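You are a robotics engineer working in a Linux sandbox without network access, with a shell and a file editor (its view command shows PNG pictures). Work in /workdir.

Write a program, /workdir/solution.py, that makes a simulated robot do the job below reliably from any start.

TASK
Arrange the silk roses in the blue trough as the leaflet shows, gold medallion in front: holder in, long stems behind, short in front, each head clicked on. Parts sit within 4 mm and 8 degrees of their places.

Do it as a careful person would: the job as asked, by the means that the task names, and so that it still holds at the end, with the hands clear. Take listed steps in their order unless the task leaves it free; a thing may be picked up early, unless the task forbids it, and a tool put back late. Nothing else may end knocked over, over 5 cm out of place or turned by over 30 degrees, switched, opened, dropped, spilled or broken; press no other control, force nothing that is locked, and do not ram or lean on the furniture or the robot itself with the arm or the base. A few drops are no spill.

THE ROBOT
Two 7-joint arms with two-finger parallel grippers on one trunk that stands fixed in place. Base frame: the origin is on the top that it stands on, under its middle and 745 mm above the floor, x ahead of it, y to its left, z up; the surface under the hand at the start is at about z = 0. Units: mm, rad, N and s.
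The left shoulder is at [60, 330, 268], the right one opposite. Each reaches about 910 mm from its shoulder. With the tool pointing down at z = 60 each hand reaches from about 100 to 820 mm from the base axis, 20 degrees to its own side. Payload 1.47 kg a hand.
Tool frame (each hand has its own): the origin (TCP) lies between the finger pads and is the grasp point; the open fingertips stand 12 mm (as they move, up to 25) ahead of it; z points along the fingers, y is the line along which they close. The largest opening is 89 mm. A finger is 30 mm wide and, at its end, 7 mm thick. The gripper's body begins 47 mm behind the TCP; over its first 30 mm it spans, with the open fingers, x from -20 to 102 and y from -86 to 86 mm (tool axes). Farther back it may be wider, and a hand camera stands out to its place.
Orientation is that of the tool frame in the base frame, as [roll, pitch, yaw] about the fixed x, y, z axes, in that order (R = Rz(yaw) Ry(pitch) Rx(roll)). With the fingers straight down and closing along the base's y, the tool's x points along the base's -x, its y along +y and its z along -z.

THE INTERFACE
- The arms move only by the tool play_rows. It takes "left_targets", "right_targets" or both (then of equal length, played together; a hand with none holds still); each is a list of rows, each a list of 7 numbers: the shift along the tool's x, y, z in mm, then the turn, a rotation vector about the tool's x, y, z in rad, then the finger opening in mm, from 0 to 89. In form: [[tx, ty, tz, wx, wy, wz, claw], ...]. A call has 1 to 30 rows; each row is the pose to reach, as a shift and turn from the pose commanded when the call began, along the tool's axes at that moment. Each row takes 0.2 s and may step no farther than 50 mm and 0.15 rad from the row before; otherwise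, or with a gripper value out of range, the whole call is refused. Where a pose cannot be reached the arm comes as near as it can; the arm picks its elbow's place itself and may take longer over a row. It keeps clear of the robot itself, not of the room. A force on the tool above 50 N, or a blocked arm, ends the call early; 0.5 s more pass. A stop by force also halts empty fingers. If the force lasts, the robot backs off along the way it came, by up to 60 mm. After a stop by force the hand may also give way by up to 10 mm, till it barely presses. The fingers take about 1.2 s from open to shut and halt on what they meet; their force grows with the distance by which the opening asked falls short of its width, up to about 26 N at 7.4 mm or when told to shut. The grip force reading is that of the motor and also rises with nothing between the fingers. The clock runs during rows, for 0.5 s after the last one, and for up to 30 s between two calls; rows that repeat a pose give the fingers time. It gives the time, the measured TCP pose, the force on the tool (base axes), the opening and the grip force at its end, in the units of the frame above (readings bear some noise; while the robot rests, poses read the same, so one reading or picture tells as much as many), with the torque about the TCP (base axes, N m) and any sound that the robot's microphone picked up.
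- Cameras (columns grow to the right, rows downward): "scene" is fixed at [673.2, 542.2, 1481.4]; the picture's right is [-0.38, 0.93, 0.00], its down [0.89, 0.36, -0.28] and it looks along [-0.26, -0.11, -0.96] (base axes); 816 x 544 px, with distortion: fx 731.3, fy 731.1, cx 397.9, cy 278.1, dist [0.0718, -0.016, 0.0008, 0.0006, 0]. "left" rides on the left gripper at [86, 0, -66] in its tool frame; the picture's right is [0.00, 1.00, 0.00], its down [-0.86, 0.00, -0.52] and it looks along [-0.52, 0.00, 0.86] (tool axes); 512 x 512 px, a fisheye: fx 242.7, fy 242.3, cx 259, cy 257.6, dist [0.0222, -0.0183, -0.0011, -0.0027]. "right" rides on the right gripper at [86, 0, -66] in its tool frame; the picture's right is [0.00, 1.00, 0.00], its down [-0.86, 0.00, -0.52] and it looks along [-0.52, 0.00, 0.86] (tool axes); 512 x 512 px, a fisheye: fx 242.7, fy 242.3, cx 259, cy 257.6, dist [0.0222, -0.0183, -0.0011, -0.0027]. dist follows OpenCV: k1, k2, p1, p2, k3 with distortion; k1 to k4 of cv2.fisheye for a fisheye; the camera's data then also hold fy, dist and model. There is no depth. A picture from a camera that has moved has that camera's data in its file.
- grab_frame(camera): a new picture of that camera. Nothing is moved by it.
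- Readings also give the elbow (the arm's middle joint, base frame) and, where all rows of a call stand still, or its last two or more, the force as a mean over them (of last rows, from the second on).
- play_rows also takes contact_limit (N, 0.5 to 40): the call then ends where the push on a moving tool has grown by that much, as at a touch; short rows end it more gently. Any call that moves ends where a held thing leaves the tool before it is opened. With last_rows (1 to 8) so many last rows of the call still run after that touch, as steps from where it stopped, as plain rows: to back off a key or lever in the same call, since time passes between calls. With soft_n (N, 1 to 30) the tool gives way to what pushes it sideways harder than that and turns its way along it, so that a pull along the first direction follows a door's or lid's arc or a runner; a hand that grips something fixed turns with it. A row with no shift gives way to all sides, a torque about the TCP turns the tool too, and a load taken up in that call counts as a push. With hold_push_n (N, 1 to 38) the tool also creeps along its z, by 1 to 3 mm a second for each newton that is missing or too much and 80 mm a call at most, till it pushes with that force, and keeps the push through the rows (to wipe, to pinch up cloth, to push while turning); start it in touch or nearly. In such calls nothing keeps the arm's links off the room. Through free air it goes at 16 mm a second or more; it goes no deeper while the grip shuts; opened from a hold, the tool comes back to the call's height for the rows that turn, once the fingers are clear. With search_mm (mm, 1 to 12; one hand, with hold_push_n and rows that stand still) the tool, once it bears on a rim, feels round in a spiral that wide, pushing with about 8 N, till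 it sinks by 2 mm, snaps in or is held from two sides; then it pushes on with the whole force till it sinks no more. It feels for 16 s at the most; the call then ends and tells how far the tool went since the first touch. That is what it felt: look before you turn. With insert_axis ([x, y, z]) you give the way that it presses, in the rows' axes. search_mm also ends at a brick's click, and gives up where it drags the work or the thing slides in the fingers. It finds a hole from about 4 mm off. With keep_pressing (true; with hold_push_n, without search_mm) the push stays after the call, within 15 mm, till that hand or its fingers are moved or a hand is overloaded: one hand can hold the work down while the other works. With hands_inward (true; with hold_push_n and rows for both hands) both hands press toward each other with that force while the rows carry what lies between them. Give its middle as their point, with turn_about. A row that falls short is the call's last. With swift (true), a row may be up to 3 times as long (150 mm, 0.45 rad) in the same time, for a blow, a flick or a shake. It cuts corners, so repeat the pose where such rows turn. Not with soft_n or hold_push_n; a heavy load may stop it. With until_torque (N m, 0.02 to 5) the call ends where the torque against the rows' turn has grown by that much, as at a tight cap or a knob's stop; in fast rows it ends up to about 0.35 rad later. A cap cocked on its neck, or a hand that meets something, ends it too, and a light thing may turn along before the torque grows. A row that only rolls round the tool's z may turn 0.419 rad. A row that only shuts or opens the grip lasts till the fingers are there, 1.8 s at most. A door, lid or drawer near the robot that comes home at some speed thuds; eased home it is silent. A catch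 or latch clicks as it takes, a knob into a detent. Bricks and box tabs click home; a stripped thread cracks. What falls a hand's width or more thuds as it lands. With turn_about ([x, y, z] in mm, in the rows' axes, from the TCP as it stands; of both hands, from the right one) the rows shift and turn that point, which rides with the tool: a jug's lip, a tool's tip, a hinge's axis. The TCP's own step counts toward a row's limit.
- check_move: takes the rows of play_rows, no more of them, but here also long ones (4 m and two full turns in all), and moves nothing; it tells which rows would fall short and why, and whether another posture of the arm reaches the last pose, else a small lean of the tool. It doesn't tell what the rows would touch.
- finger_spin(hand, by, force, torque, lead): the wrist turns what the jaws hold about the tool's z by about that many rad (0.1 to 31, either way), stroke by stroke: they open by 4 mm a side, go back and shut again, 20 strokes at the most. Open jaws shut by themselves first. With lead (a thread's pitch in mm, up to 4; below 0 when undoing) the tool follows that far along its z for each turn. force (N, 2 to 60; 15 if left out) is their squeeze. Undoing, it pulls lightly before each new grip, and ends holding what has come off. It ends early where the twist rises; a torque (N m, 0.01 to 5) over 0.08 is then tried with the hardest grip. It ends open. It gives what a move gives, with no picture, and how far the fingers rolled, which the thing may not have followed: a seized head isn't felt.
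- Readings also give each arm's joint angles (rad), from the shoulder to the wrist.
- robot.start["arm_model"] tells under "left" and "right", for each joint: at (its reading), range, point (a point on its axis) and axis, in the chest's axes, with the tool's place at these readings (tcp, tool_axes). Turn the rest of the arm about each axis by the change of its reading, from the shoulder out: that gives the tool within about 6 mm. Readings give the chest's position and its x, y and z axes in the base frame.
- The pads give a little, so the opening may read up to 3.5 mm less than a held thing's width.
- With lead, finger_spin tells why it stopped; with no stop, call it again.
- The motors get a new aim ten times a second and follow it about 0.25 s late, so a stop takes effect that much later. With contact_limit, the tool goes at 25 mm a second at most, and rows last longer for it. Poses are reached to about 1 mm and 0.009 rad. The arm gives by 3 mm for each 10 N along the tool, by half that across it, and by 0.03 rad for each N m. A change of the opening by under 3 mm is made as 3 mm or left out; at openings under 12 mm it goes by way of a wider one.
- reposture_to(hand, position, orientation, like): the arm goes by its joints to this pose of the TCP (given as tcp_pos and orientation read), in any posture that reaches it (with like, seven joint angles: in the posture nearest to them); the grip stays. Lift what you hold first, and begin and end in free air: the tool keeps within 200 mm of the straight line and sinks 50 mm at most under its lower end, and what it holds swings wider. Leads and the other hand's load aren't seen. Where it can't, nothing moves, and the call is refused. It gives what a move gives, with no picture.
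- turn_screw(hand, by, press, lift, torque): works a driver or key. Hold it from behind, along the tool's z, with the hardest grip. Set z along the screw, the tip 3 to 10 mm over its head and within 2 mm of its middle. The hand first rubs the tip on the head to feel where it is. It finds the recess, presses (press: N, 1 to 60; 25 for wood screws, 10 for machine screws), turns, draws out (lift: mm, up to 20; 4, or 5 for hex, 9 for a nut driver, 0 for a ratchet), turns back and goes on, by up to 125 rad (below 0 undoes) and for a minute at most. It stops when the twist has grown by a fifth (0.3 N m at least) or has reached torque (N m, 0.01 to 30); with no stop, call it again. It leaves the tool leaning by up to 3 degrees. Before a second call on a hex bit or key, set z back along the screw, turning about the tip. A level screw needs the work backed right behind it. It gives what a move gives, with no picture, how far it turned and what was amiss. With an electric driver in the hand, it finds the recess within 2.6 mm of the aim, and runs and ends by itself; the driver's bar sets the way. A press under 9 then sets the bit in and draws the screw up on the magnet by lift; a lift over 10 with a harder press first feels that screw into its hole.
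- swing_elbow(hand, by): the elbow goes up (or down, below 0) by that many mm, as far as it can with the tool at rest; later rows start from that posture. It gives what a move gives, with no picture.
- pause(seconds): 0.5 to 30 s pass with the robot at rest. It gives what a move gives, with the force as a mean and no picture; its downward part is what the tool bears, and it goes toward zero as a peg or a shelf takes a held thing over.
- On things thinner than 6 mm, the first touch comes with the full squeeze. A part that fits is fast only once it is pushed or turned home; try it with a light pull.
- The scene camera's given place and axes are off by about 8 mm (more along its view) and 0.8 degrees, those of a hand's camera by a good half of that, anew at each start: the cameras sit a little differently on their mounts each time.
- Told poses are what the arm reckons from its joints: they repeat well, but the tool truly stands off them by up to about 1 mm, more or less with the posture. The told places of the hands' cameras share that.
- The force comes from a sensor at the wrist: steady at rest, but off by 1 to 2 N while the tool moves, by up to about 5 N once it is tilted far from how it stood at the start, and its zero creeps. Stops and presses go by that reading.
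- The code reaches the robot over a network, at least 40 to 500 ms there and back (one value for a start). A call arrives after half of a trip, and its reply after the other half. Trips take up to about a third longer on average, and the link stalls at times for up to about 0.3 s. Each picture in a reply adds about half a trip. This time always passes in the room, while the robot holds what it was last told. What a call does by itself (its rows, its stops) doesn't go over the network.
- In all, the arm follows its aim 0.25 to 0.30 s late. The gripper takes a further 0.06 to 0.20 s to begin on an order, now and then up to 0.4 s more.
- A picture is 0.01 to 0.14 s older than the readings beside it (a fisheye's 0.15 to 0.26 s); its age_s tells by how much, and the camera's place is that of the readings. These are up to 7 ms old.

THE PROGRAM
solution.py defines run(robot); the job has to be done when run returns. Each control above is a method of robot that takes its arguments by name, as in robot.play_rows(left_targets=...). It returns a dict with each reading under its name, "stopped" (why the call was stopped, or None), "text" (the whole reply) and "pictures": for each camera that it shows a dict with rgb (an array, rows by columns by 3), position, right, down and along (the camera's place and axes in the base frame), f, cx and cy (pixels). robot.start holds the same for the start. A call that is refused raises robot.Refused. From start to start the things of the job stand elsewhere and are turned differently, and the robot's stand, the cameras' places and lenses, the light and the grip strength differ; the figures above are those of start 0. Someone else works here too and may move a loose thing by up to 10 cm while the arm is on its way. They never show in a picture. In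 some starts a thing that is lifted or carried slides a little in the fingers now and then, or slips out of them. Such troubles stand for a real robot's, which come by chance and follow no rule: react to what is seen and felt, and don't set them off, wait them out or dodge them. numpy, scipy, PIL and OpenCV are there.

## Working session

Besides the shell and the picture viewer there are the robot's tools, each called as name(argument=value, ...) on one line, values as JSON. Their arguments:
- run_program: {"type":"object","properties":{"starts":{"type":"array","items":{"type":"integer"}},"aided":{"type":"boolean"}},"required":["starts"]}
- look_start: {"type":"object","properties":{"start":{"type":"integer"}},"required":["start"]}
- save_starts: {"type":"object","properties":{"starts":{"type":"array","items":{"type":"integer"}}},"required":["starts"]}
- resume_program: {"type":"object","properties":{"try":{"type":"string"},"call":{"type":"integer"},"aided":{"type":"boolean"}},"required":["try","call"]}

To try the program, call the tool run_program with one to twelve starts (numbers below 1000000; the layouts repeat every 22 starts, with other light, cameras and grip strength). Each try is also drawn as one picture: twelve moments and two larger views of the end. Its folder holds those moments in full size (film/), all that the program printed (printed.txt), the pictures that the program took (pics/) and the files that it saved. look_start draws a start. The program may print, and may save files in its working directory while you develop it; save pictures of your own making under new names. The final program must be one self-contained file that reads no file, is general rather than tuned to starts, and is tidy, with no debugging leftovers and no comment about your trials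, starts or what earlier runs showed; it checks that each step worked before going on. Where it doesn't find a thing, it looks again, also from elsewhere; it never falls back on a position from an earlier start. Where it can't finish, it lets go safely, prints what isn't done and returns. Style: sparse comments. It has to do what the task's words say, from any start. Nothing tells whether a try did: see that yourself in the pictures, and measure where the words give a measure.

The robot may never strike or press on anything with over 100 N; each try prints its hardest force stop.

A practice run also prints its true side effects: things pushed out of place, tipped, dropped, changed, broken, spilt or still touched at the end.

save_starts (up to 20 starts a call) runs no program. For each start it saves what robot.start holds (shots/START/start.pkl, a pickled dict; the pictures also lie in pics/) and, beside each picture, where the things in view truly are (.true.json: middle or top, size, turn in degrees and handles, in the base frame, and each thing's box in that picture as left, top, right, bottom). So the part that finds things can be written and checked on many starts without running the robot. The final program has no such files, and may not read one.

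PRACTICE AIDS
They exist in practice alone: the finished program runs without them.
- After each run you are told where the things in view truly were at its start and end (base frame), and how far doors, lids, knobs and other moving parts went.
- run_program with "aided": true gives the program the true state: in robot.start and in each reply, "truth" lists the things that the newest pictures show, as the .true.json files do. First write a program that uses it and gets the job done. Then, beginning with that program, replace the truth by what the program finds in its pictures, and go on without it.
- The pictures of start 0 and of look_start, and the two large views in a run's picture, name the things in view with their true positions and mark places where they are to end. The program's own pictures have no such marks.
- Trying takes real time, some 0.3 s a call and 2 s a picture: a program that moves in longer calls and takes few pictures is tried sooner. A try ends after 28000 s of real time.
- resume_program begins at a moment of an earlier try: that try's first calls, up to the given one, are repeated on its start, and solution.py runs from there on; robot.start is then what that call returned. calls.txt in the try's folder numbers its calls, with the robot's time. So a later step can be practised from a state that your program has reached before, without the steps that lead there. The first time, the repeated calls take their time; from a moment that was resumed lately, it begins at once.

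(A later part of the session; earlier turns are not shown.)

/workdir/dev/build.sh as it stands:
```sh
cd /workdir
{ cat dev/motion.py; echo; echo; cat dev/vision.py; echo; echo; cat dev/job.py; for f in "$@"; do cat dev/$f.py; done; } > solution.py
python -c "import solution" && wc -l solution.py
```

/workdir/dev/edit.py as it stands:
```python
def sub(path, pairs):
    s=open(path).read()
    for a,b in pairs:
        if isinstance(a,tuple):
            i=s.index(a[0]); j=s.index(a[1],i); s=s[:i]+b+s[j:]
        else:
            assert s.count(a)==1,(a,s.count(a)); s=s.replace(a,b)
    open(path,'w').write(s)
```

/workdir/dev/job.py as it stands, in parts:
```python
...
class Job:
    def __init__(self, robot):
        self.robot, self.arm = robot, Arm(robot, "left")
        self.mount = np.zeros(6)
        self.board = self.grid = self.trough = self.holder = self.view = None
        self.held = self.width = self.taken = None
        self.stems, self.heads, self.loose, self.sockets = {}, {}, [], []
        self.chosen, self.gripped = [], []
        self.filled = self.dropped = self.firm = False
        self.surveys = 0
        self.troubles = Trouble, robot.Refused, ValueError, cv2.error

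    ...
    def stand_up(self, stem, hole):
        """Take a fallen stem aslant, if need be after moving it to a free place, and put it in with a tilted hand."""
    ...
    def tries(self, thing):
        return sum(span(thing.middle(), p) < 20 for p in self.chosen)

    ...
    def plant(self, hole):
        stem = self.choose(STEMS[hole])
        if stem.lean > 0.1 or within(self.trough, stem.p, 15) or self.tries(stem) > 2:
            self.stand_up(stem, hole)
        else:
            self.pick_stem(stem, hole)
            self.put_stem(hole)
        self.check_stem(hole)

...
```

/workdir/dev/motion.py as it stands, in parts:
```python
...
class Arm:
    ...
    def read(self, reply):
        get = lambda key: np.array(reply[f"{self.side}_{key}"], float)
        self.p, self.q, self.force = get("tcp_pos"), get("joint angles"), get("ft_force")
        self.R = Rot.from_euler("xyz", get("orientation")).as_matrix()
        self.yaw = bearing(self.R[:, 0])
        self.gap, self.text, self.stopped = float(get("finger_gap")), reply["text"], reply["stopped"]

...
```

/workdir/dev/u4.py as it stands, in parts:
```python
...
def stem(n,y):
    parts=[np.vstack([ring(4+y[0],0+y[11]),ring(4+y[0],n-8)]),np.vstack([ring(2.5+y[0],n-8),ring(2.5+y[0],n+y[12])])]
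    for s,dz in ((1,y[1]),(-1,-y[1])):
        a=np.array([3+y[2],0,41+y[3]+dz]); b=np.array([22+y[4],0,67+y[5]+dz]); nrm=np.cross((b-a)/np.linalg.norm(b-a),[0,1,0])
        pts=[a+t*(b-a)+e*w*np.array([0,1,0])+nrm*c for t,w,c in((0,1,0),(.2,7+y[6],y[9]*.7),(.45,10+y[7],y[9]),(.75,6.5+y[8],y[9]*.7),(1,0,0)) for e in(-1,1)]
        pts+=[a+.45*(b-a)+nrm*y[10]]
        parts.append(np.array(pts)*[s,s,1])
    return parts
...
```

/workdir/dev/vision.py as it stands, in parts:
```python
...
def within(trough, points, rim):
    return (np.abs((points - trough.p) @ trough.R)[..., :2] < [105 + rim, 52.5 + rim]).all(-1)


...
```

```bash
cd /workdir && cat dev/vision.py
```

```text
def spin(a):
    return np.column_stack([way(a), way(a + PI / 2), UP])


def ramp(v, lo, hi):
    return np.clip((v - lo) / (hi - lo), 0, 1).astype(np.float32)


def box(xs, ys, zs):
    return np.stack(np.meshgrid(xs, ys, zs, indexing="ij"), -1).reshape(-1, 3).astype(float)


def ring(radius, z, n=12):
    return np.array([at(radius * way(2 * PI * k / n), z) for k in range(n)])


def rounded(length, width, radius, z):
    corners = box(np.linspace(-1, 1, 5), (-1, 1), [0]) * [length / 2 - radius, width / 2 - radius, 0]
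    return np.vstack([ring(radius, z, 16) + corner for corner in corners])


def stem_parts(length):
    """A stem with its foot at the origin; the lower leaf points along x."""
    outline = [(0, 1), (0.2, 7.2), (0.45, 9.9), (0.75, 6.6), (1, 0)]
    leaf = np.array([[3.3 + 18.9 * t, side * w, 44 + 24.1 * t] for t, w in outline for side in (-1, 1)])
    shaft = np.vstack([ring(2.6, 0), ring(3.8, 5), ring(3.8, length - 8)])
    peg = np.vstack([ring(2.2, length - 8), ring(2.2, length)])
    return [shaft, peg, leaf - 1.7 * UP, leaf * [-1, 1, 1] + 1.7 * UP]


BOARD, SOCKET, FLOOR, TOP = 9.0, 22.0, 44.0, 80.0
LENGTH = {"long": 128.0, "short": 93.0}
HOLES = box((-66, 0, 66), (-28, 28), [0])
HEAD = [np.vstack([ring(26.3, 0, 24), ring(23, 7, 16), ring(10, 10), ring(22.5, -10, 16), ring(14, -18)])]
# Each thing as a list of convex parts. A head's origin is the middle of its rim, the holder's that of its top.
PARTS = {
    "trough": [np.vstack([rounded(211, 106, 14, 81), rounded(207, 102, 12, 85), rounded(202, 97, 10, 43),
                          rounded(160, 60, 10, 9)])],
    "holder": [np.vstack([rounded(194, 89, 9, 0), rounded(190, 85, 9, -44)])],
    "socket": [np.vstack([ring(9, 0), ring(9, SOCKET)])],
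    "handle": [box((-52, 52), (-5, 5), (TOP, TOP + 24))],
    "long": stem_parts(128), "short": stem_parts(93),
    "pink": HEAD, "red": HEAD, "yellow": HEAD, "white": HEAD,
}
# How surely each pixel of a view shows a kind of thing, from 0 to 1.
COVER = {
    "board": lambda v: ramp(v.r - v.b, 0.15, 0.3),
    "trough": lambda v: ramp(v.b - v.r, 0.0, 0.25),
    "filled trough": lambda v: np.max([COVER["trough"](v), COVER["holder"](v),
                                       ramp(v.b - v.r, -0.38, -0.28) * ramp(v.r, 0.0, -0.1)], 0),
    "holder": lambda v: ramp(v.green, 0.08, 0.25),
    "stem": lambda v: ramp(v.green, 0.08, 0.35),
    "stem on holder": lambda v: ramp(v.green / np.median(np.r_[v.green[(abs(v.green - 0.33) < 0.15) & v.open], 0.33]),
                                     1.25, 1.6),
    "gold": lambda v: ramp(v.b, -0.45, -0.8) * ramp(v.r, 0.1, 0.25),
    "pink": lambda v: ramp(v.r + v.b, 0.15, 0.55),
    "red": lambda v: ramp(v.r + v.b, 0.2, 0.8),
    "yellow": lambda v: ramp(v.b, -0.45, -0.85) * ramp(v.r, -0.1, 0.05),
    "white": lambda v: ramp(abs(v.r - v.b - 0.06), 0.27, 0.14) * ramp(v.green, 0.27, 0.17) * ramp(v.light, 1.0, 0.85),
}


class Thing:
    """A thing's kind and pose; sunk is how much of its lower end is out of sight."""

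    def __init__(self, kind, p, R=np.eye(3), sunk=-np.inf):
        self.kind, self.p, self.R, self.sunk = kind, np.asarray(p, float), R, sunk
        self.yaw, self.lean = bearing(R[:, 0]), math.acos(np.clip(R[2, 2], -1, 1))

    def point(self, local):
        return self.p + np.asarray(local, float) @ self.R.T

    def parts(self):
        return [self.point(np.maximum(part, [-np.inf, -np.inf, self.sunk])) for part in PARTS[self.kind]]

    def middle(self):
        return self.point([0, 0, LENGTH.get(self.kind, 0) / 2])

    def cloud(self):
        return np.vstack([np.linspace(part, np.roll(part, k, 0), 12).reshape(-1, 3)
                          for part in self.parts() for k in (1, len(part) // 4, len(part) // 2)])

    def moved(self, shift, turn=np.eye(3), pivot=np.zeros(3)):
        return Thing(self.kind, pivot + shift + turn @ (self.p - pivot), turn @ self.R, self.sunk)

    def on(self, frame):
        """From the axes of frame to those of the base."""
        return self.moved(frame.p, frame.R)

    def seen_from(self, frame):
        return self.moved(-frame.p @ frame.R, frame.R.T)


def without(views, things):
    """Copies of the views that leave these things out."""
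    return [copy.copy(view).hide([part for thing in things for part in thing.parts()], 3) for view in views]


class View:
    """A picture of the hand camera, white-balanced on the gripper's body."""

    def __init__(self, picture, arm, mount):
        axes = np.column_stack([picture[key] for key in ("right", "down", "along")])
        self.told = np.array(picture["position"], float), Rot.from_matrix(axes).as_matrix()
        self.f, self.c = np.array([picture["f"], picture["fy"]]), np.array([picture["cx"], picture["cy"]])
        self.k = np.array(picture["dist"], float)
        self.place(mount)
        raw = picture["rgb"].astype(np.float32)
        white = np.median(raw[470:495, 215:300], (0, 1))
        rgb = cv2.GaussianBlur(np.minimum(raw / white, 255 / white.max()), (0, 0), 0.6) + 0.02
        self.light = rgb[..., 1]
        self.r, self.b = np.log(rgb[..., 0] / self.light), np.log(rgb[..., 2] / self.light)
        self.green = np.minimum(-0.6 * self.r - 0.5 * self.b, 0.1 - 2 * self.r)
        rows, columns = np.indices(self.light.shape)
        self.open = (np.hypot(columns - self.c[0], rows - self.c[1]) < 258) & (rows < 400)
        g, tip = 0.48 * arm.gap + 0.5, 26 - 13 * (arm.gap / 89) ** 2.5
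        finger = np.vstack([box((-16, 16), (g, g + 9), [tip]), box((-16, 16), (g, g + 16), (tip - 13, tip - 42))])
        link = np.vstack([box((-14, 14), (g + 2, g + 26), [tip - 40]), box((-9, 9), (20, g + 55), [-52])])
        self.hide([arm.p + part * [1, side, 1] @ arm.R.T for part in (finger, link) for side in (-1, 1)])

    def place(self, mount):
        p, R = self.told
        self.p, self.R = p + R @ mount[:3], R @ Rot.from_rotvec(mount[3:]).as_matrix()
        return self

    def bend(self, t):
        return 1 + t ** 2 * (self.k[0] + t ** 2 * (self.k[1] + t ** 2 * (self.k[2] + t ** 2 * self.k[3])))

    def pixel(self, points):
        X = (points - self.p) @ self.R
        r = np.hypot(X[..., 0], X[..., 1]) + 1e-9
        t = np.arctan2(r, X[..., 2])
        return X[..., :2] * (t * self.bend(np.minimum(t, 1.4)) / r)[..., None] * self.f + self.c

    def hit(self, pixels, z):
        """Where the rays through these pixels meet the level z."""
        x = (pixels - self.c) / self.f
        t = r = np.hypot(x[..., 0], x[..., 1]) + 1e-9
        for _ in range(5):
            t = r / self.bend(t)
        ray = np.concatenate([x * (np.sin(t) / r)[..., None], np.cos(t)[..., None]], -1) @ self.R.T
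        return self.p + ray * ((z - self.p[2]) / np.minimum(ray[..., 2], -0.05))[..., None]

    def hide(self, parts, rim=0):
        """Leave these convex parts out of all that is measured in this view."""
        mask = np.zeros(self.open.shape, np.uint8)
        for part in parts:
            cv2.fillConvexPoly(mask, cv2.convexHull(self.pixel(part).round().astype(np.int32)), 1)
        self.open = self.open & (cv2.dilate(mask, np.ones((2 * rim + 1,) * 2, np.uint8)) == 0)
        return self

    def sample(self, image, points):
        """The image's values at these points; NaN where they aren't in view."""
        column, row = np.clip(self.pixel(points).round().astype(int), 0, len(image) - 1).T
        return np.where(self.open[row, column], image[row, column], np.nan)

    def holes(self):
        """Pixels of small dark spots in the holder's green."""
        around = cv2.medianBlur((np.clip(self.light, 0, 1) * 255).astype(np.uint8), 25) / 255
        dark = 1 - self.light / np.maximum(around, 0.03)
        count, labels, stats, _ = cv2.connectedComponentsWithStats(((dark > 0.3) & self.open).astype(np.uint8))
        found = []
        for n in range(1, count):
            x, y, w, h, area = stats[n]
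            if 8 < area < 330 and area > 0.55 * w * h and max(w, h) < 2 * min(w, h) and min(x, y) > 4:
                crop = np.s_[y - 4:y + h + 4, x - 4:x + w + 4]
                spot = cv2.dilate((labels[crop] == n).astype(np.uint8), np.ones((3, 3), np.uint8)) > 0
                if np.mean(self.green[crop][~spot] > 0.15) > 0.8 and self.open[crop][spot].all():
                    m = cv2.moments(ramp(dark[crop], 0.12, 0.42) * spot)
                    found.append([x - 4 + m["m10"] / m["m00"], y - 4 + m["m01"] / m["m00"]])
        return np.array(found).reshape(-1, 2)


class Patch:
    """The part of a view around some points, redrawn without distortion."""

    def __init__(self, view, cover, points, margin):
        rays = (points - view.p) / np.linalg.norm(points - view.p, axis=1)[:, None]
        along = rays.mean(0) / np.linalg.norm(rays.mean(0))
        side = np.cross(rays[np.argmin(rays @ along)], along)
        side /= np.linalg.norm(side)
        self.p, self.R = view.p, np.column_stack([side, np.cross(along, side), along])
        self.f, self.corner = view.f[0], 0
        self.f *= min(1, 200 / np.ptp(self.flat(points), axis=0).max())
        flat = self.flat(points)
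        self.corner, self.size = flat.min(0) - margin, tuple(int(n) for n in np.ptp(flat, axis=0) + 2 * margin)
        u, v = np.meshgrid(*[np.arange(n) + c for n, c in zip(self.size, self.corner)])
        source = view.pixel(view.p + np.dstack([u, v, np.full_like(u, self.f)]) @ self.R.T).astype(np.float32)
        self.cover = cv2.remap(cover.astype(np.float32), source, None, cv2.INTER_LINEAR)
        self.open = cv2.remap(view.open.astype(np.float32), source, None, cv2.INTER_LINEAR)

    def flat(self, points):
        X = (points - self.p) @ self.R
        return X[:, :2] / np.maximum(X[:, 2:], 5) * self.f - self.corner

    def draw(self, parts):
        canvas = np.zeros((4 * self.size[1], 4 * self.size[0]), np.uint8)
        for part in parts:
            outline = cv2.convexHull(np.clip(self.flat(part) * 64 + 24, -9e4, 9e4).astype(np.int32))
            cv2.fillConvexPoly(canvas, outline, 255, shift=4)
        return cv2.resize(canvas, self.size, interpolation=cv2.INTER_AREA) / np.float32(255)

    def misfit(self, parts, blur):
        return cv2.GaussianBlur((self.draw(parts) - self.cover) * self.open, (0, 0), blur).ravel()


def fit(views, cover, thing, doubt, axes=np.eye(3), pivot=None, blurs=(3, 1)):
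    """Move a thing till its outline matches the cover in all views.

    doubt gives the expected shifts along and turns about the axes; zeros keep them. The result tells the
    share of the outline that is covered and a gain to rank rival fits by.
    """
    pivot, points = thing.p if pivot is None else pivot, np.vstack(thing.parts())
    patches = [Patch(view, COVER[cover](view), points, 4 * blurs[0]) for view in views]
    levers = [np.linalg.norm(np.cross(axis, points - pivot), axis=1).max() for axis in axes.T]
    doubt = np.array(doubt, float)
    steps = np.diag(0.5 / np.r_[1, 1, 1, levers])[doubt > 0]
    stiff, x = np.diag(0.3 * (steps.sum(1) / doubt[doubt > 0]) ** 2), np.zeros(len(steps))

    def posed(x):
        shift, turn = (x @ steps).reshape(2, 3) @ axes.T
        return thing.moved(shift, Rot.from_rotvec(turn).as_matrix(), pivot)

    def misfit(x, blur):
        parts = posed(x).parts()
        return np.concatenate([patch.misfit(parts, blur) for patch in patches])

    for blur in blurs:
        for _ in range(10):
            J = np.array([misfit(x + e, blur) - misfit(x - e, blur) for e in np.eye(len(x))]) / 2
            move = np.linalg.solve(J @ J.T + stiff + 0.01 * np.eye(len(x)), -J @ misfit(x, blur) - stiff @ x)
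            x = x + np.clip(move, -3 * blur, 3 * blur)
            if np.abs(move).max() < 0.1 * blur:
                break
    found = posed(x)
    drawn = [patch.draw(found.parts()) * patch.open for patch in patches]
    area, met = np.array([[d.sum(), (d * patch.cover).sum()] for d, patch in zip(drawn, patches)]).T
    found.share = met.sum() / max(area.sum(), 60)
    found.gain = (2 * met - area) @ [patch.f ** -2 for patch in patches]
    return found


def match_holes(view, z, stretch):
    """The holder with its top at level z, and the numbers and pixels of its holes; None if not seen."""
    pixels = view.holes()
    spots, pattern, found = view.hit(pixels, z) @ [1, 1j, 0], HOLES @ [1, 1j, 0], None
    for a, b in itertools.combinations(spots, 2):
        for i, j in itertools.permutations(range(6), 2):
            turn = (b - a) / (pattern[j] - pattern[i])
            if abs(abs(turn) - 1) < stretch and turn.imag >= 0:
                apart = np.abs((a + turn * (pattern - pattern[i]))[:, None] - spots)
                seen = np.flatnonzero(apart.min(1) < 3)
                if len(seen) > (len(found[1]) if found else 4):
                    near = apart.argmin(1)[seen]
                    turn, middle = np.polyfit(pattern[seen], spots[near], 1)
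                    found = Thing("holder", [middle.real, middle.imag, z], spin(np.angle(turn))), seen, pixels[near]
    return found


def calibrate(sights):
    """The camera's offset on its mount and the holder's pose, from its holes in several views."""
    first = sights[0][1]

    def misfit(x):
        holes = Thing("holder", at(x[6:], first.p[2]), spin(x[8])).point(HOLES)
        errors = [view.place(x[:6]).pixel(holes[seen if holder.R[:, 0] @ first.R[:, 0] > 0 else 5 - seen]) - pixels
                  for view, holder, seen, pixels in sights]
        return np.r_[np.vstack(errors).ravel(), 0.04 * x[:3], 30 * x[3:6]]

    best = least_squares(misfit, np.r_[np.zeros(6), first.p[:2], first.yaw], x_scale="jac")
    return best.x[:6], Thing("holder", at(best.x[6:], first.p[2]), spin(best.x[8])), best.fun[:-6].std()


class Grid:
    """Level points in rows and columns, round the middle of a frame and along its axes."""

    def __init__(self, frame, length, width, step):
        xs, ys = np.arange(-length / 2, length / 2, step), np.arange(-width / 2, width / 2, step)
        self.R, self.step, self.shape = frame.R, step, (len(xs), len(ys))
        self.points = frame.point(box(xs, ys, [0]))


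def agreed(views, cover, points):
    """The least cover of each point among the three nearest views, if two of them show it."""
    values = np.array([view.sample(COVER[cover](view), points) for view in views])
    order = np.argsort([np.linalg.norm(points - view.p, axis=1) for view in views], 0)
    values = np.take_along_axis(values, order[:3], 0)
    return np.where(np.isfinite(values).sum(0) > 1, np.nan_to_num(values, nan=1).min(0), 0)


def within(trough, points, rim):
    return (np.abs((points - trough.p) @ trough.R)[..., :2] < [105 + rim, 52.5 + rim]).all(-1)


def find_outline(views, grid, kind, size):
    """The pose at which the rim of a box of this size stands out best from its surroundings, if it does."""
    cover, best = agreed(views, kind, grid.points + size[2] * UP).reshape(grid.shape), (0.15, None)
    cells = box(*[np.arange(-65, 66)] * 2, [0]).reshape(131, 131, 3)
    for yaw in np.arange(0, PI, 0.035):
        out = (np.abs(cells @ spin(yaw)) - np.array(size) / 2 / grid.step)[..., :2].max(2)
        rim, around = (out > -3) & (out < -0.5), (out > 1.5) & (out < 6)
        score = cv2.filter2D(cover, -1, rim / rim.sum() - around / around.sum(), borderType=cv2.BORDER_CONSTANT)
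        if score.max() > best[0]:
            best = score.max(), Thing(kind, grid.points[score.argmax()], grid.R @ spin(yaw))
    return best[1]


def best_fit(views, cover, guesses, doubt):
    rough = [fit(views, cover, guess, doubt, blurs=(doubt[0] / 1.6,)) for guess in guesses]
    return fit(views, cover, max(rough, key=lambda stem: stem.gain), doubt, blurs=(2, 1))


def nearest(views, p, count):
    return sorted(views, key=lambda view: span(view.p, p))[:count]


def find_standing(views, grid, trough):
    """The stems that stand outside the trough: in a socket, on the board or on a socket's rim."""
    points, tried, stems = grid.points[~within(trough, grid.points, 3)], [], []
    spots = points[agreed(views, "stem", points + 50 * UP) > 0.3]
    height = np.mean([agreed(views, "stem", spots + z * UP) for z in range(34, 94, 6)], 0)
    for spot in spots[np.argsort(-height)[:(height > 0.75).sum()]]:
        if all(span(spot, p) > 12 for p in tried + [stem.p for stem in stems]):
            guesses = [Thing(kind, at(spot, BOARD + raised), spin(k * PI / 3), SOCKET - raised)
                       for kind in LENGTH for k in range(3) for raised in (0, SOCKET)]
            stem = best_fit(nearest(views, spot, 3), "stem", guesses, (4, 4, 0, 0, 0, 1))
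            stems += [stem] * bool(stem.share > 0.75)
            tried.append(spot)
    return stems


def find_fallen(views, grid, trough, known, kinds, hints=()):
    """Stems of these kinds that lie or lean beside the trough or on it, the clearest first."""
    stems = []
    for cover, hidden, low, least in (("stem", [trough], 4, 0), ("stem on holder", [], TOP + 3, 0.01)):
        shown, levels = without(views, known + hidden + stems), low + np.arange(0, 90, 5)
        filled = np.array([agreed(shown, cover, grid.points + z * UP) for z in levels]) > 0.5
        mask = cv2.dilate(filled.any(0).reshape(grid.shape).astype(np.uint8), np.ones((5, 5), np.uint8))
        count, labels = cv2.connectedComponents(mask)
        for n in range(1, count):
            level, cell = np.nonzero(filled & (labels.ravel() == n))
            cloud = grid.points[cell] + levels[level, None] * UP
            if len(cloud) > 60:
                axis = np.linalg.svd(cloud - cloud.mean(0), full_matrices=False)[2][0]
                ends = np.percentile((cloud - cloud.mean(0)) @ axis, [1, 99])
                middle = cloud.mean(0) + ends.mean() * axis
                if ends[1] - ends[0] > 40:
                    guesses = lying(middle, axis, kinds) + [hint for hint in hints if span(hint.middle(), middle) < 40]
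                    stem = best_fit(nearest(shown, middle, 3), cover, guesses, (8, 8, 8, 0.5, 0.5, 0.5))
                    stems += [stem] * bool(stem.share > 0.5 and stem.gain > least)
    return sorted(stems, key=lambda stem: -stem.gain)


def lying(middle, axis, kinds):
    """The ways in which a stem may lie along an axis."""
    side = np.cross(UP, axis) / np.linalg.norm(np.cross(UP, axis))
    return [Thing(kind, middle - z * LENGTH[kind] / 2, np.column_stack([side, np.cross(z, side), z]) @ spin(roll))
            for kind in kinds for z in (axis, -axis) for roll in (-PI / 4, 0, PI / 4, PI / 2)]


def shade(view, head):
    """The colour of a head that matched as red or pink."""
    points = head.point(box(*[np.arange(-12, 13, 2)] * 2, [0]))
    red, blue = (np.nansum(view.sample(np.exp(channel) * view.light, points)) for channel in (view.r, view.b))
    return head.kind if head.kind not in ("pink", "red") else "red" if red > 2 * blue else "pink"


def find_heads(views, grid, trough, colour):
    """Places where a disc of this colour stands out from its surroundings, the clearest first."""
    points = grid.points + 48 * UP
    cover = agreed(views, colour, points).reshape(grid.shape)
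    radius = grid.step * np.hypot(*np.mgrid[-20:21, -20:21])
    disc, around = radius < 20, (radius > 30) & (radius < 38)
    score = cv2.filter2D(cover, -1, disc / disc.sum() - around / around.sum()).ravel()
    score[within(trough, points, 15)] = 0
    heads = []
    while score.max() > 0.4:
        heads.append(Thing(colour, at(points[score.argmax()], 52), grid.R))
        score[np.linalg.norm(points - heads[-1].p, axis=1) < 40] = 0
    return [head for head in heads if shade(*nearest(views, head.p, 1), head) == colour]
```

```bash
cd /workdir/dev && python - <<'EOF'
from edit import sub
s = open('job.py').read()
s = s.replace('self.dropped', 'self.upset')
s = s.replace('''        if stem.lean > 0.1 or within(self.trough, stem.p, 15) or self.tries(stem) > 2:
            self.stand_up(stem, hole)''', '''        if stem.lean > 0.1 or within(self.trough, stem.p, 15) or self.tries(stem) > 2:
            self.upset = True
            self.stand_up(stem, hole)''')
open('job.py', 'w').write(s)
EOF
grep -n "upset" job.py; cd .. && sh dev/build.sh dbg drop && awk 'length>120' dev/motion.py dev/vision.py dev/job.py; cat dev/y6.py; cat dev/final.py
```

```text
44:        self.filled = self.upset = self.firm = False
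214:            kind, self.held, self.upset = self.held.kind, None, True
600:            self.upset = True
743:            for hole in list(self.stems) if self.upset else []:
745:            self.upset = False
1418 solution.py
import sys,glob,re,numpy as np
num=lambda s:np.array([float(x) for x in s.split()])
for f in sorted(sum((glob.glob(f'runs/{a}*/dbg.txt') for a in sys.argv[1:]),[])):
    cur=None
    for l in open(f):
        if ' grip_fallen ' in l:
            hz=num(re.search(r'held z \[(.*?)\]',l)[1]); cur=dict(t=l.split()[0],hz=hz,s=[],n=0,x=[]) if hz[2]<-0.7 else None
        elif cur is None: continue
        elif 'fit sight' in l: cur['s'].append((l.split()[3],num(re.search(r' d \[(.*?)\]',l)[1]).round(0).astype(int).tolist(),re.search(r'share (\S+)',l)[1],re.search(r'err \[.*?\] yaw (\S+)',l)[1],l.split()[-1]))
        elif ' aim ' in l: cur['n']+=1
        elif ' X [' in l and cur['n']: cur['x'].append(num(re.search(r'X \[(.*?)\]',l)[1]))
        elif 'peck True' in l or 'TROUBLE' in l:
            print(f.split('/')[1],cur['t'],'%.2f'%cur['hz'][0],'pecks',cur['n'],'move %.1f'%(np.linalg.norm((cur['x'][-1]-cur['x'][0])[:2]) if cur['x'] else 0),' '.join(str(x) for s in cur['s'][:2] for x in s),'FAIL' if 'TROUBLE' in l else ''); cur=None
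import sys,json,numpy as np
for run in sys.argv[1:]:
    try: T=json.load(open(f'runs/{run}/log.json'))[-1]['truth']
    except Exception as e: print(run,e); continue
    tr=[t for t in T if 'trough' in t['name']][0]; a=np.radians(tr['yaw']); R=np.array([[np.cos(a),np.sin(a)],[-np.sin(a),np.cos(a)]])
    loc=lambda t:R@(np.array(t['centre'][:2])-tr['centre'][:2]); out=[]; 
    h=[t for t in T if 'holder' in t['name']][0]; out.append('holder %.1f'%np.linalg.norm(loc(h)))
    for key in ('rose stem','silk'):
        e=[]
        for x in (-66,0,66):
            for y in (28,-28):
                c=[t for t in T if key in t['name'] and np.linalg.norm(loc(t)-[x,y])<15]
                if not c: e.append('--'); continue
                t=c[0]; z={('rose stem',28):108,('rose stem',-28):91,('silk',28):185,('silk',-28):150}[key,y]
                col={(0,28):'red',(0,-28):'yellow'}.get((x,y),'white' if y>0 else 'pink') if key=='silk' else ('long' if y>0 else 'short')
                dy=(t['yaw']-tr['yaw']+90)%180-90
                e.append('%.1f'%np.linalg.norm(loc(t)-[x,y])+('/t%d'%t['tilt'] if t['tilt'] else '')+('/y%d'%dy if abs(dy)>4 else '')+('/Z%d'%(t['centre'][2]-z) if abs(t['centre'][2]-z)>1 else '')+('' if col in t['name'] else '/WRONG'))
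        out.append(' '.join(e))
    print(run,' | '.join(out))
```

run_program(starts=[42,1,36,14,16,3], aided=true)

```text
start 42: the program ran to its end; ended at 1103 s after 555 calls; force stops 0; side effects: none; picture: runs/048_start42/film.png
truly, at the start (base frame, mm): blue flower trough middle [388.0, 239.0, 47.0], turned 46.0 degrees; green stem holder middle [492.0, 138.0, 43.0], turned 46.0 degrees; long rose stem middle [140.0, 21.0, 73.0], turned 136.0 degrees; long rose stem middle [192.0, 74.0, 73.0], turned 136.0 degrees; long rose stem middle [245.0, 128.0, 73.0], turned 136.0 degrees; short rose stem middle [233.0, -70.0, 56.0], turned 136.0 degrees; short rose stem middle [285.0, -17.0, 56.0], turned 136.0 degrees; short rose stem middle [338.0, 37.0, 56.0], turned 136.0 degrees; white silk rose middle [643.0, 349.0, 42.0], turned 46.0 degrees; red silk rose middle [500.0, 375.0, 42.0], turned 46.0 degrees; white silk rose middle [615.0, 492.0, 42.0], turned 46.0 degrees; pink silk rose middle [586.0, 291.0, 42.0], turned 46.0 degrees; yellow silk rose middle [701.0, 408.0, 42.0], turned 46.0 degrees; pink silk rose middle [558.0, 433.0, 42.0], turned 46.0 degrees; rose leaflet middle [334.0, 631.0, 133.0], turned 56.0 degrees; brown work board middle [421.0, 208.0, 16.0], turned 46.0 degrees
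truly, at the end (base frame, mm): blue flower trough middle [388.0, 239.0, 47.0], turned 46.0 degrees; green stem holder middle [387.0, 239.0, 70.0], turned 45.0 degrees; long rose stem middle [321.0, 213.0, 108.0], turned 46.0 degrees; long rose stem middle [414.0, 305.0, 108.0], turned 44.0 degrees; long rose stem middle [368.0, 259.0, 108.0], turned 45.0 degrees; short rose stem middle [360.0, 173.0, 91.0], turned 45.0 degrees; short rose stem middle [454.0, 266.0, 91.0], turned 48.0 degrees; short rose stem middle [407.0, 218.0, 91.0], turned 51.0 degrees; white silk rose middle [643.0, 349.0, 42.0], turned 46.0 degrees; red silk rose middle [500.0, 375.0, 42.0], turned 46.0 degrees; white silk rose middle [615.0, 492.0, 42.0], turned 46.0 degrees; pink silk rose middle [586.0, 291.0, 42.0], turned 46.0 degrees; yellow silk rose middle [701.0, 408.0, 42.0], turned 46.0 degrees; pink silk rose middle [558.0, 433.0, 42.0], turned 46.0 degrees; brown work board middle [421.0, 208.0, 16.0], turned 46.0 degrees
long stem: it slipped out of the fingers (long)
short stem: it slipped out of the fingers (short)
short stem: it slipped out of the fingers (short)
short stem: the hand touched something
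short stem: the hand touched something

start 1: the program ran to its end; ended at 1027 s after 497 calls; force stops 0; side effects: none; picture: runs/048_start1/film.png
truly, at the start (base frame, mm): blue flower trough middle [306.0, 272.0, 47.0], turned 88.0 degrees; green stem holder middle [434.0, 297.0, 43.0], turned -93.0 degrees; long rose stem middle [267.0, -57.0, 73.0], turned 178.0 degrees; long rose stem middle [270.0, 18.0, 73.0], turned 178.0 degrees; long rose stem middle [273.0, 93.0, 73.0], turned 178.0 degrees; short rose stem middle [397.0, -62.0, 56.0], turned 178.0 degrees; short rose stem middle [400.0, 13.0, 56.0], turned 178.0 degrees; short rose stem middle [403.0, 88.0, 56.0], turned 178.0 degrees; white silk rose middle [421.0, 524.0, 42.0], turned 88.0 degrees; red silk rose middle [298.0, 447.0, 42.0], turned 88.0 degrees; white silk rose middle [305.0, 611.0, 42.0], turned 88.0 degrees; pink silk rose middle [418.0, 442.0, 42.0], turned 88.0 degrees; yellow silk rose middle [425.0, 606.0, 42.0], turned 88.0 degrees; pink silk rose middle [301.0, 529.0, 42.0], turned 88.0 degrees; brown work board middle [350.0, 270.0, 16.0], turned 88.0 degrees
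truly, at the end (base frame, mm): blue flower trough middle [306.0, 272.0, 47.0], turned 88.0 degrees; green stem holder middle [306.0, 270.0, 70.0], turned -92.0 degrees; long rose stem middle [280.0, 337.0, 108.0], turned 86.0 degrees; long rose stem middle [274.0, 204.0, 108.0], turned -96.0 degrees; long rose stem middle [278.0, 270.0, 108.0], turned 88.0 degrees; short rose stem middle [331.0, 202.0, 91.0], turned 87.0 degrees; short rose stem middle [336.0, 335.0, 91.0], turned 88.0 degrees; short rose stem middle [334.0, 268.0, 91.0], turned 87.0 degrees; white silk rose middle [421.0, 524.0, 42.0], turned 88.0 degrees; red silk rose middle [298.0, 447.0, 42.0], turned 88.0 degrees; white silk rose middle [305.0, 611.0, 42.0], turned 88.0 degrees; pink silk rose middle [418.0, 442.0, 42.0], turned 88.0 degrees; yellow silk rose middle [425.0, 606.0, 42.0], turned 88.0 degrees; pink silk rose middle [301.0, 529.0, 42.0], turned 88.0 degrees; brown work board middle [350.0, 270.0, 16.0], turned 88.0 degrees
long stem: it slipped out of the fingers (long)
long stem: it slipped out of the fingers (long)
short stem: the stem isn't where it was
short stem: it slipped out of the fingers (short)

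start 36: the program ran to its end; ended at 956 s after 480 calls; force stops 0; side effects: none; picture: runs/048_start36/film.png
truly, at the start (base frame, mm): blue flower trough middle [311.0, 327.0, 47.0], turned 91.0 degrees; green stem holder middle [456.0, 330.0, 43.0], turned 91.0 degrees; long rose stem middle [281.0, -21.0, 22.0], turned 55.0 degrees; long rose stem middle [291.0, 72.0, 73.0], turned -179.0 degrees; long rose stem middle [289.0, 147.0, 73.0], turned -179.0 degrees; short rose stem middle [422.0, -1.0, 56.0], turned -179.0 degrees; short rose stem middle [421.0, 74.0, 56.0], turned -179.0 degrees; short rose stem middle [419.0, 149.0, 56.0], turned -179.0 degrees; white silk rose middle [411.0, 586.0, 42.0], turned 91.0 degrees; red silk rose middle [292.0, 502.0, 42.0], turned 91.0 degrees; white silk rose middle [289.0, 666.0, 42.0], turned 91.0 degrees; pink silk rose middle [412.0, 504.0, 42.0], turned 91.0 degrees; yellow silk rose middle [409.0, 668.0, 42.0], turned 91.0 degrees; pink silk rose middle [291.0, 584.0, 42.0], turned 91.0 degrees; brown work board middle [356.0, 328.0, 16.0], turned 91.0 degrees; rose leaflet middle [9.0, 658.0, 133.0], turned 89.0 degrees
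truly, at the end (base frame, mm): blue flower trough middle [311.0, 327.0, 47.0], turned 91.0 degrees; green stem holder middle [310.0, 326.0, 70.0], turned 91.0 degrees; long rose stem middle [283.0, 259.0, 108.0], turned -89.0 degrees; long rose stem middle [280.0, 392.0, 108.0], turned 91.0 degrees; long rose stem middle [282.0, 326.0, 108.0], turned 92.0 degrees; short rose stem middle [337.0, 392.0, 91.0], turned 90.0 degrees; short rose stem middle [338.0, 326.0, 91.0], turned 90.0 degrees; short rose stem middle [339.0, 260.0, 91.0], turned 90.0 degrees; white silk rose middle [411.0, 586.0, 42.0], turned 91.0 degrees; red silk rose middle [292.0, 502.0, 42.0], turned 91.0 degrees; white silk rose middle [289.0, 666.0, 42.0], turned 91.0 degrees; pink silk rose middle [412.0, 504.0, 42.0], turned 91.0 degrees; yellow silk rose middle [409.0, 668.0, 42.0], turned 91.0 degrees; pink silk rose middle [291.0, 584.0, 42.0], turned 91.0 degrees; brown work board middle [356.0, 328.0, 16.0], turned 91.0 degrees
long stem: it slipped out of the fingers (long)
long stem: it slipped out of the fingers (long)
short stem: it slipped out of the fingers (short)

start 14: the program ran to its end; ended at 1226 s after 575 calls; force stops 0; side effects: none; picture: runs/048_start14/film.png
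truly, at the start (base frame, mm): blue flower trough middle [311.0, 327.0, 47.0], turned 91.0 degrees; green stem holder middle [456.0, 330.0, 43.0], turned 91.0 degrees; long rose stem middle [281.0, -21.0, 22.0], turned 55.0 degrees; long rose stem middle [291.0, 72.0, 73.0], turned -179.0 degrees; long rose stem middle [289.0, 147.0, 73.0], turned -179.0 degrees; short rose stem middle [422.0, -1.0, 56.0], turned -179.0 degrees; short rose stem middle [421.0, 74.0, 56.0], turned -179.0 degrees; short rose stem middle [419.0, 149.0, 56.0], turned -179.0 degrees; white silk rose middle [411.0, 586.0, 42.0], turned 91.0 degrees; red silk rose middle [292.0, 502.0, 42.0], turned 91.0 degrees; white silk rose middle [289.0, 666.0, 42.0], turned 91.0 degrees; pink silk rose middle [412.0, 504.0, 42.0], turned 91.0 degrees; yellow silk rose middle [409.0, 668.0, 42.0], turned 91.0 degrees; pink silk rose middle [291.0, 584.0, 42.0], turned 91.0 degrees; brown work board middle [356.0, 328.0, 16.0], turned 91.0 degrees
truly, at the end (base frame, mm): blue flower trough middle [311.0, 327.0, 47.0], turned 91.0 degrees; green stem holder middle [311.0, 326.0, 70.0], turned 91.0 degrees; long rose stem middle [283.0, 260.0, 108.0], turned -84.0 degrees; long rose stem middle [281.0, 392.0, 108.0], turned -89.0 degrees; long rose stem middle [283.0, 325.0, 108.0], turned 92.0 degrees; short rose stem middle [338.0, 392.0, 91.0], turned 91.0 degrees; short rose stem middle [339.0, 326.0, 91.0], turned 93.0 degrees; short rose stem middle [339.0, 261.0, 91.0], turned -89.0 degrees; white silk rose middle [411.0, 586.0, 42.0], turned 91.0 degrees; red silk rose middle [292.0, 502.0, 42.0], turned 91.0 degrees; white silk rose middle [289.0, 666.0, 42.0], turned 91.0 degrees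; pink silk rose middle [412.0, 504.0, 42.0], turned 91.0 degrees; yellow silk rose middle [409.0, 668.0, 42.0], turned 91.0 degrees; pink silk rose middle [291.0, 584.0, 42.0], turned 91.0 degrees; brown work board middle [356.0, 328.0, 16.0], turned 91.0 degrees
long stem: it slipped out of the fingers (long)
long stem: the fingers don't get down beside the stem
long stem: the fingers don't get down beside the stem
short stem: it slipped out of the fingers (short)

start 16: the program ran to its end; ended at 1052 s after 459 calls; force stops 0; side effects: none; picture: runs/048_start16/film.png
truly, at the start (base frame, mm): blue flower trough middle [299.0, 312.0, 47.0], turned 90.0 degrees; green stem holder middle [444.0, 312.0, 43.0], turned 90.0 degrees; long rose stem middle [276.0, -18.0, 73.0], turned -180.0 degrees; long rose stem middle [276.0, 57.0, 73.0], turned -180.0 degrees; long rose stem middle [275.0, 132.0, 73.0], turned -180.0 degrees; short rose stem middle [471.0, -80.0, 11.0], turned 58.0 degrees; short rose stem middle [406.0, 57.0, 56.0], turned -180.0 degrees; short rose stem middle [405.0, 132.0, 56.0], turned -180.0 degrees; white silk rose middle [403.0, 569.0, 42.0], turned 90.0 degrees; red silk rose middle [284.0, 487.0, 42.0], turned 90.0 degrees; white silk rose middle [283.0, 651.0, 42.0], turned 90.0 degrees; pink silk rose middle [404.0, 487.0, 42.0], turned 90.0 degrees; yellow silk rose middle [403.0, 651.0, 42.0], turned 90.0 degrees; pink silk rose middle [283.0, 569.0, 42.0], turned 90.0 degrees; rose leaflet middle [22.0, 658.0, 133.0], turned 97.0 degrees
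truly, at the end (base frame, mm): blue flower trough middle [299.0, 312.0, 47.0], turned 90.0 degrees; green stem holder middle [299.0, 311.0, 70.0], turned 91.0 degrees; long rose stem middle [272.0, 244.0, 108.0], turned 90.0 degrees; long rose stem middle [270.0, 376.0, 108.0], turned 90.0 degrees; long rose stem middle [272.0, 311.0, 108.0], turned 90.0 degrees; short rose stem middle [327.0, 245.0, 91.0], turned -89.0 degrees; short rose stem middle [327.0, 377.0, 91.0], turned -88.0 degrees; short rose stem middle [327.0, 311.0, 91.0], turned 89.0 degrees; white silk rose middle [403.0, 569.0, 42.0], turned 90.0 degrees; red silk rose middle [284.0, 487.0, 42.0], turned 90.0 degrees; white silk rose middle [283.0, 651.0, 42.0], turned 90.0 degrees; pink silk rose middle [404.0, 487.0, 42.0], turned 90.0 degrees; yellow silk rose middle [403.0, 651.0, 42.0], turned 90.0 degrees; pink silk rose middle [283.0, 569.0, 42.0], turned 90.0 degrees; brown work board middle [344.0, 312.0, 16.0], turned 90.0 degrees
long stem: it slipped out of the fingers (long)
short stem: it slipped out of the fingers (short)

start 3: the program ran to its end; ended at 1178 s after 571 calls; force stops 0; side effects: none; picture: runs/048_start3/film.png
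truly, at the start (base frame, mm): blue flower trough middle [307.0, 272.0, 47.0], turned 89.0 degrees; green stem holder middle [452.0, 270.0, 43.0], turned 89.0 degrees; long rose stem middle [278.0, -58.0, 73.0], turned 179.0 degrees; long rose stem middle [279.0, 17.0, 73.0], turned 179.0 degrees; long rose stem middle [280.0, 92.0, 73.0], turned 179.0 degrees; short rose stem middle [408.0, -59.0, 56.0], turned 179.0 degrees; short rose stem middle [409.0, 16.0, 56.0], turned 179.0 degrees; short rose stem middle [410.0, 91.0, 56.0], turned 179.0 degrees; white silk rose middle [414.0, 528.0, 42.0], turned 89.0 degrees; red silk rose middle [293.0, 447.0, 42.0], turned 89.0 degrees; white silk rose middle [295.0, 611.0, 42.0], turned 89.0 degrees; pink silk rose middle [413.0, 446.0, 42.0], turned 89.0 degrees; yellow silk rose middle [415.0, 610.0, 42.0], turned 89.0 degrees; pink silk rose middle [294.0, 529.0, 42.0], turned 89.0 degrees; brown work board middle [352.0, 271.0, 16.0], turned 89.0 degrees; rose leaflet middle [11.0, 619.0, 133.0], turned 72.0 degrees
truly, at the end (base frame, mm): blue flower trough middle [307.0, 272.0, 47.0], turned 89.0 degrees; green stem holder middle [305.0, 271.0, 70.0], turned 89.0 degrees; long rose stem middle [276.0, 205.0, 108.0], turned 91.0 degrees; long rose stem middle [278.0, 337.0, 108.0], turned 90.0 degrees; long rose stem middle [276.0, 271.0, 108.0], turned 90.0 degrees; short rose stem middle [334.0, 336.0, 91.0], turned 90.0 degrees; short rose stem middle [334.0, 270.0, 91.0], turned 90.0 degrees; short rose stem middle [332.0, 205.0, 91.0], turned -90.0 degrees; white silk rose middle [414.0, 528.0, 42.0], turned 89.0 degrees; red silk rose middle [293.0, 447.0, 42.0], turned 89.0 degrees; white silk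 rose middle [295.0, 611.0, 42.0], turned 89.0 degrees; pink silk rose middle [413.0, 446.0, 42.0], turned 89.0 degrees; yellow silk rose middle [415.0, 610.0, 42.0], turned 89.0 degrees; pink silk rose middle [294.0, 529.0, 42.0], turned 89.0 degrees; brown work board middle [352.0, 271.0, 16.0], turned 89.0 degrees
long stem: it slipped out of the fingers (long)
short stem: it slipped out of the fingers (short)
short stem: the hand touched something
short stem: the hand touched something
short stem: the hand touched something
```

```bash
cd /workdir && python dev/y6.py 048 | cut -c1-200; python dev/final.py $(cd runs; ls -d 048_*); grep -B6 "TROUBLE the hand touched" runs/048_start3/dbg.txt | cut -c1-220 | head -60
```

```text
048_start1 621.9 -0.62 pecks 1 move 0.0 long [-6, 0, 2] 0.64 15.2 3.5/0 long [0, 0, 9] 0.69 19.3 0.2/0 
048_start14 386.2 -0.61 pecks 1 move 0.0 long [-7, 2, 1] 0.80 9.2 3.9/1 long [0, 1, 3] 0.76 5.4 0.6/1 
048_start14 775.2 -0.62 pecks 2 move 0.4 long [-32, 0, 13] 0.51 -0.2 22.0/34 long [-19, 1, -3] 0.83 6.3 12.8/12 
048_start14 1132.5 -0.56 pecks 1 move 0.0 short [-1, 2, 2] 0.79 4.3 1.1/1 short [0, 2, 2] 0.79 4.9 1.1/1 
048_start16 274.8 -0.01 pecks 1 move 0.0 long [1, 2, 0] 0.78 2.6 0.7/0 
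048_start16 734.3 -0.57 pecks 1 move 0.0 short [-4, 1, 1] 0.83 12.1 3.0/0 short [0, 1, 2] 0.77 8.5 0.4/0 
048_start16 962.3 -0.56 pecks 1 move 0.0 short [-1, 2, 0] 0.80 5.0 1.3/1 short [0, 2, 1] 0.79 4.4 1.1/1 
048_start3 462.9 -0.61 pecks 1 move 0.0 long [-10, 1, -2] 0.83 -170.1 6.2/1 long [0, 0, 0] 0.76 -176.8 0.7/1 
048_start3 1082.0 -0.57 pecks 1 move 0.0 short [3, 0, 5] 0.80 -179.2 3.2/1 short [0, 0, 4] 0.79 -176.6 0.6/1 
048_start36 580.9 -0.61 pecks 3 move 0.3 long [-6, 0, 1] 0.71 13.6 3.3/0 long [0, 0, 2] 0.67 12.2 0.8/0 
048_start36 864.6 -0.57 pecks 1 move 0.0 short [1, 1, 4] 0.81 -178.5 1.4/2 short [0, 1, 5] 0.81 -179.8 0.9/2 
048_start42 505.6 -0.61 pecks 1 move 0.0 long [-4, 6, 2] 0.75 -169.1 4.0/1 long [0, 0, 3] 0.70 -170.2 0.8/1 
048_start42 713.4 -0.01 pecks 4 move 0.7 short [-1, -1, -1] 0.86 7.7 0.1/1 
048_start42 991.0 -0.01 pecks 1 move 0.0 short [0, 1, 0] 0.93 -0.2 1.5/1 
048_start1 holder 2.0 | 3.5 3.1 3.0 3.0 2.0 2.0 | -- -- -- -- -- --
048_start14 holder 1.0 | 1.3/y5 1.3 1.5 1.5 1.0 1.5 | -- -- -- -- -- --
048_start16 holder 1.0 | 2.2 1.0 1.4 1.0 2.2 1.0 | -- -- -- -- -- --
048_start3 holder 2.2 | 2.4 1.9 3.4 1.8 2.6 2.6 | -- -- -- -- -- --
048_start36 holder 1.4 | 1.9 1.9 1.1 1.8 1.9 1.7 | -- -- -- -- -- --
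048_start42 holder 1.0 | 2.3 2.5 0.6 1.9/y5 1.0 1.0 | -- -- -- -- -- --
 694.5 look 79 study_fallen<g [380.9 244.6 156.4] 0.62 15.5
 703.7 look 80 study_fallen<g [381.  244.7 156.5] 2.72 15.5
 713.2 look 81 study_fallen<g [381.3 244.6 155.7] -1.47 15.5
 713.2   fit best_fit short [358.85 243.19  93.85] d [0.37 0.03 0.27] dyaw 1.0 share 0.95 err [-1.79 -0.21  4.28] yaw -3.0 tilt 148.3/149
 713.2 study_fallen short [383.21 244.79  54.28] 4 lean 148 share 0.95 err [-1.79 -0.21  4.28] yaw -3.0 tilt 148.3/149
 733.6   X [402.3 246.1  77.3] [ 0.3 -0.2  0.8] ["stopped in row 4 (left hand): the force on the tool changed by as much as was asked; the commanded pose now lies on the row's line, as far along as the tool got"]
 733.6 TROUBLE the hand touched something
--
 768.8 look 88 study_fallen<g [381.3 245.2 158.1] 0.63 16.4
 778.0 look 89 study_fallen<g [381.6 246.1 158.2] 2.73 16.4
 787.2 look 90 study_fallen<g [380.8 244.7 158.4] -1.46 16.4
 787.2   fit best_fit short [359.05 243.05  93.88] d [0.32 0.34 0.22] dyaw 2.3 share 0.95 err [-1.67 -0.19  4.26] yaw -2.3 tilt 148.4/149
 787.2 study_fallen short [383.33 244.81  54.26] 4 lean 148 share 0.95 err [-1.67 -0.19  4.26] yaw -2.3 tilt 148.4/149
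 813.5   X [398.6 245.8  77.2] [-0.2  0.4  0.3] ["stopped in row 4 (left hand): the force on the tool changed by as much as was asked; the commanded pose now lies on the row's line, as far along as the tool got"]
 813.5 TROUBLE the hand touched something
--
 863.4 look 98 study_fallen<g [381.7 243.7 157. ] 0.66 15.5
 872.6 look 99 study_fallen<g [380.8 243.6 156.6] 2.75 15.5
 882.1 look 100 study_fallen<g [381.6 243.5 156.5] -1.43 15.5
 882.1   fit best_fit short [358.77 241.    93.49] d [0.27 0.08 0.25] dyaw 2.4 share 0.94 err [-1.82 -0.21  4.01] yaw -1.4 tilt 148.1/149
 882.1 study_fallen short [383.18 243.79  54.01] 7 lean 148 share 0.94 err [-1.82 -0.21  4.01] yaw -1.4 tilt 148.1/149
 902.8   X [408.6 246.5  76.9] [ 0.6 -1.   0.3] ["stopped in row 4 (left hand): the force on the tool changed by as much as was asked; the commanded pose now lies on the row's line, as far along as the tool got"]
 902.8 TROUBLE the hand touched something
```

```bash
cd /workdir && sh dev/build.sh && python - <<'EOF'
import ast,re
src=open('solution.py').read(); t=ast.parse(src)
names=[n.name for n in ast.walk(t) if isinstance(n,(ast.FunctionDef,ast.ClassDef))]
names+=[x.id for n in t.body if isinstance(n,ast.Assign) for tg in n.targets for x in ast.walk(tg) if isinstance(x,ast.Name)]
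for n in sorted(set(names)):
    c=len(re.findall(r'\b'+n+r'\b',src))
    if c<2: print('unused',n)
print([l for l in src.split('\n') if 'print(' in l])
print([l.strip() for l in src.split('\n') if '#' in l])
EOF
python -m pyflakes solution.py 2>&1 | head; grep -n "open(\|truth\|pickle\|json" solution.py; cp solution.py dev/solution_v3.bak; cat > dev/judge.py <<'EOF'
"""Judge the end truth pasted from run_program (stdin) or found in the run folder."""
import sys,re,glob,numpy as np
def judge(name,line):
    T=[(m[1].strip(),np.array([float(x) for x in m[2].split(',')]),float(m[3])) for m in re.finditer(r'([a-z ]+?) middle \[(.*?)\], turned (\S+) degrees',line.split('):',1)[1])]
    tr=[t for t in T if 'trough' in t[0]][0]; a=np.radians(tr[2]); R=np.array([[np.cos(a),np.sin(a)],[-np.sin(a),np.cos(a)]])
    loc=lambda t:R@(t[1][:2]-tr[1][:2]); ok=True; out=[]
    h=[t for t in T if 'holder' in t[0]][0]; d=np.linalg.norm(loc(h)); out.append('holder %.1f z%d'%(d,h[1][2])); ok&=d<=4 and abs(h[1][2]-70)<2
    for key in ('rose stem','silk'):
        e=[]
        for x in (-66,0,66):
            for y in (28,-28):
                c=[t for t in T if key in t[0] and np.linalg.norm(loc(t)-[x,y])<15]
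                if not c: e.append('--'); ok=False; continue
                t=c[0]; z={('rose stem',28):108,('rose stem',-28):91,('silk',28):185,('silk',-28):150}[key,y]
                col={(0,28):'red',(0,-28):'yellow'}.get((x,y),'white' if y>0 else 'pink') if key=='silk' else ('long' if y>0 else 'short')
                dy=(t[2]-tr[2]+90)%180-90; d=np.linalg.norm(loc(t)-[x,y])
                ok&=d<=4 and abs(t[1][2]-z)<=1 and col in t[0] and (key=='silk' or abs(dy)<=8)
                e.append('%.1f'%d+('/y%d'%dy if abs(dy)>4 else '')+('/Z%d'%(t[1][2]-z) if abs(t[1][2]-z)>1 else '')+('' if col in t[0] else '/WRONG'))
        out.append(' '.join(e))
    print(name,'OK ' if ok else 'BAD',' | '.join(out))
for run in sys.argv[1:]:
    for d in sorted(glob.glob(f'runs/{run}*')):
        L=[l for f in glob.glob(d+'/*.txt') for l in open(f) if l.startswith('truly, at the end')]
        if L: judge(d,L[0])
        else: print(d,'no truth text')
if len(sys.argv)==1:
    for k,l in enumerate(sys.stdin):
        if 'middle' in l: judge(k,l if '):' in l else '):'+l)
EOF
ls runs/036_start0 2>/dev/null || ls -d runs/036*; python dev/judge.py 036 | head -3
```

```text
1332 solution.py
['                print(f"{name}: {trouble}")', '                print(f"letting go: {trouble}")', '            print("not done: the roses may lean")', '            print("not done: holder")', '                print(f"not done: {wanted[hole]} {name} in place {hole}")']
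["# Each thing as a list of convex parts. A head's origin is the middle of its rim, the holder's that of its top.", '# How surely each pixel of a view shows a kind of thing, from 0 to 1.', '# Holes are numbered as in HOLES; the odd ones are in the back row, away from the medallion.', '# Moving and looking', '# Trough and holder', '# Stems', '# The holder has some play in the trough; the stem draws it to the middle.', '# The touch tells how far along the stem, or else along the line of sight, the foot is.', '# Held aslant, the stem shows its pitch badly in a picture, so the grip is trusted at first.', '# Heads', '# The whole job']
python3.13: No module named pyflakes
runs/036_start20
runs/036_start21
runs/036_start300
runs/036_start302
runs/036_start304
runs/036_start317
runs/036_start318
runs/036_start319
runs/036_start323
runs/036_start330
runs/036_start331
runs/036_start337
runs/036_start20 no truth text
runs/036_start21 no truth text
runs/036_start300 no truth text
```

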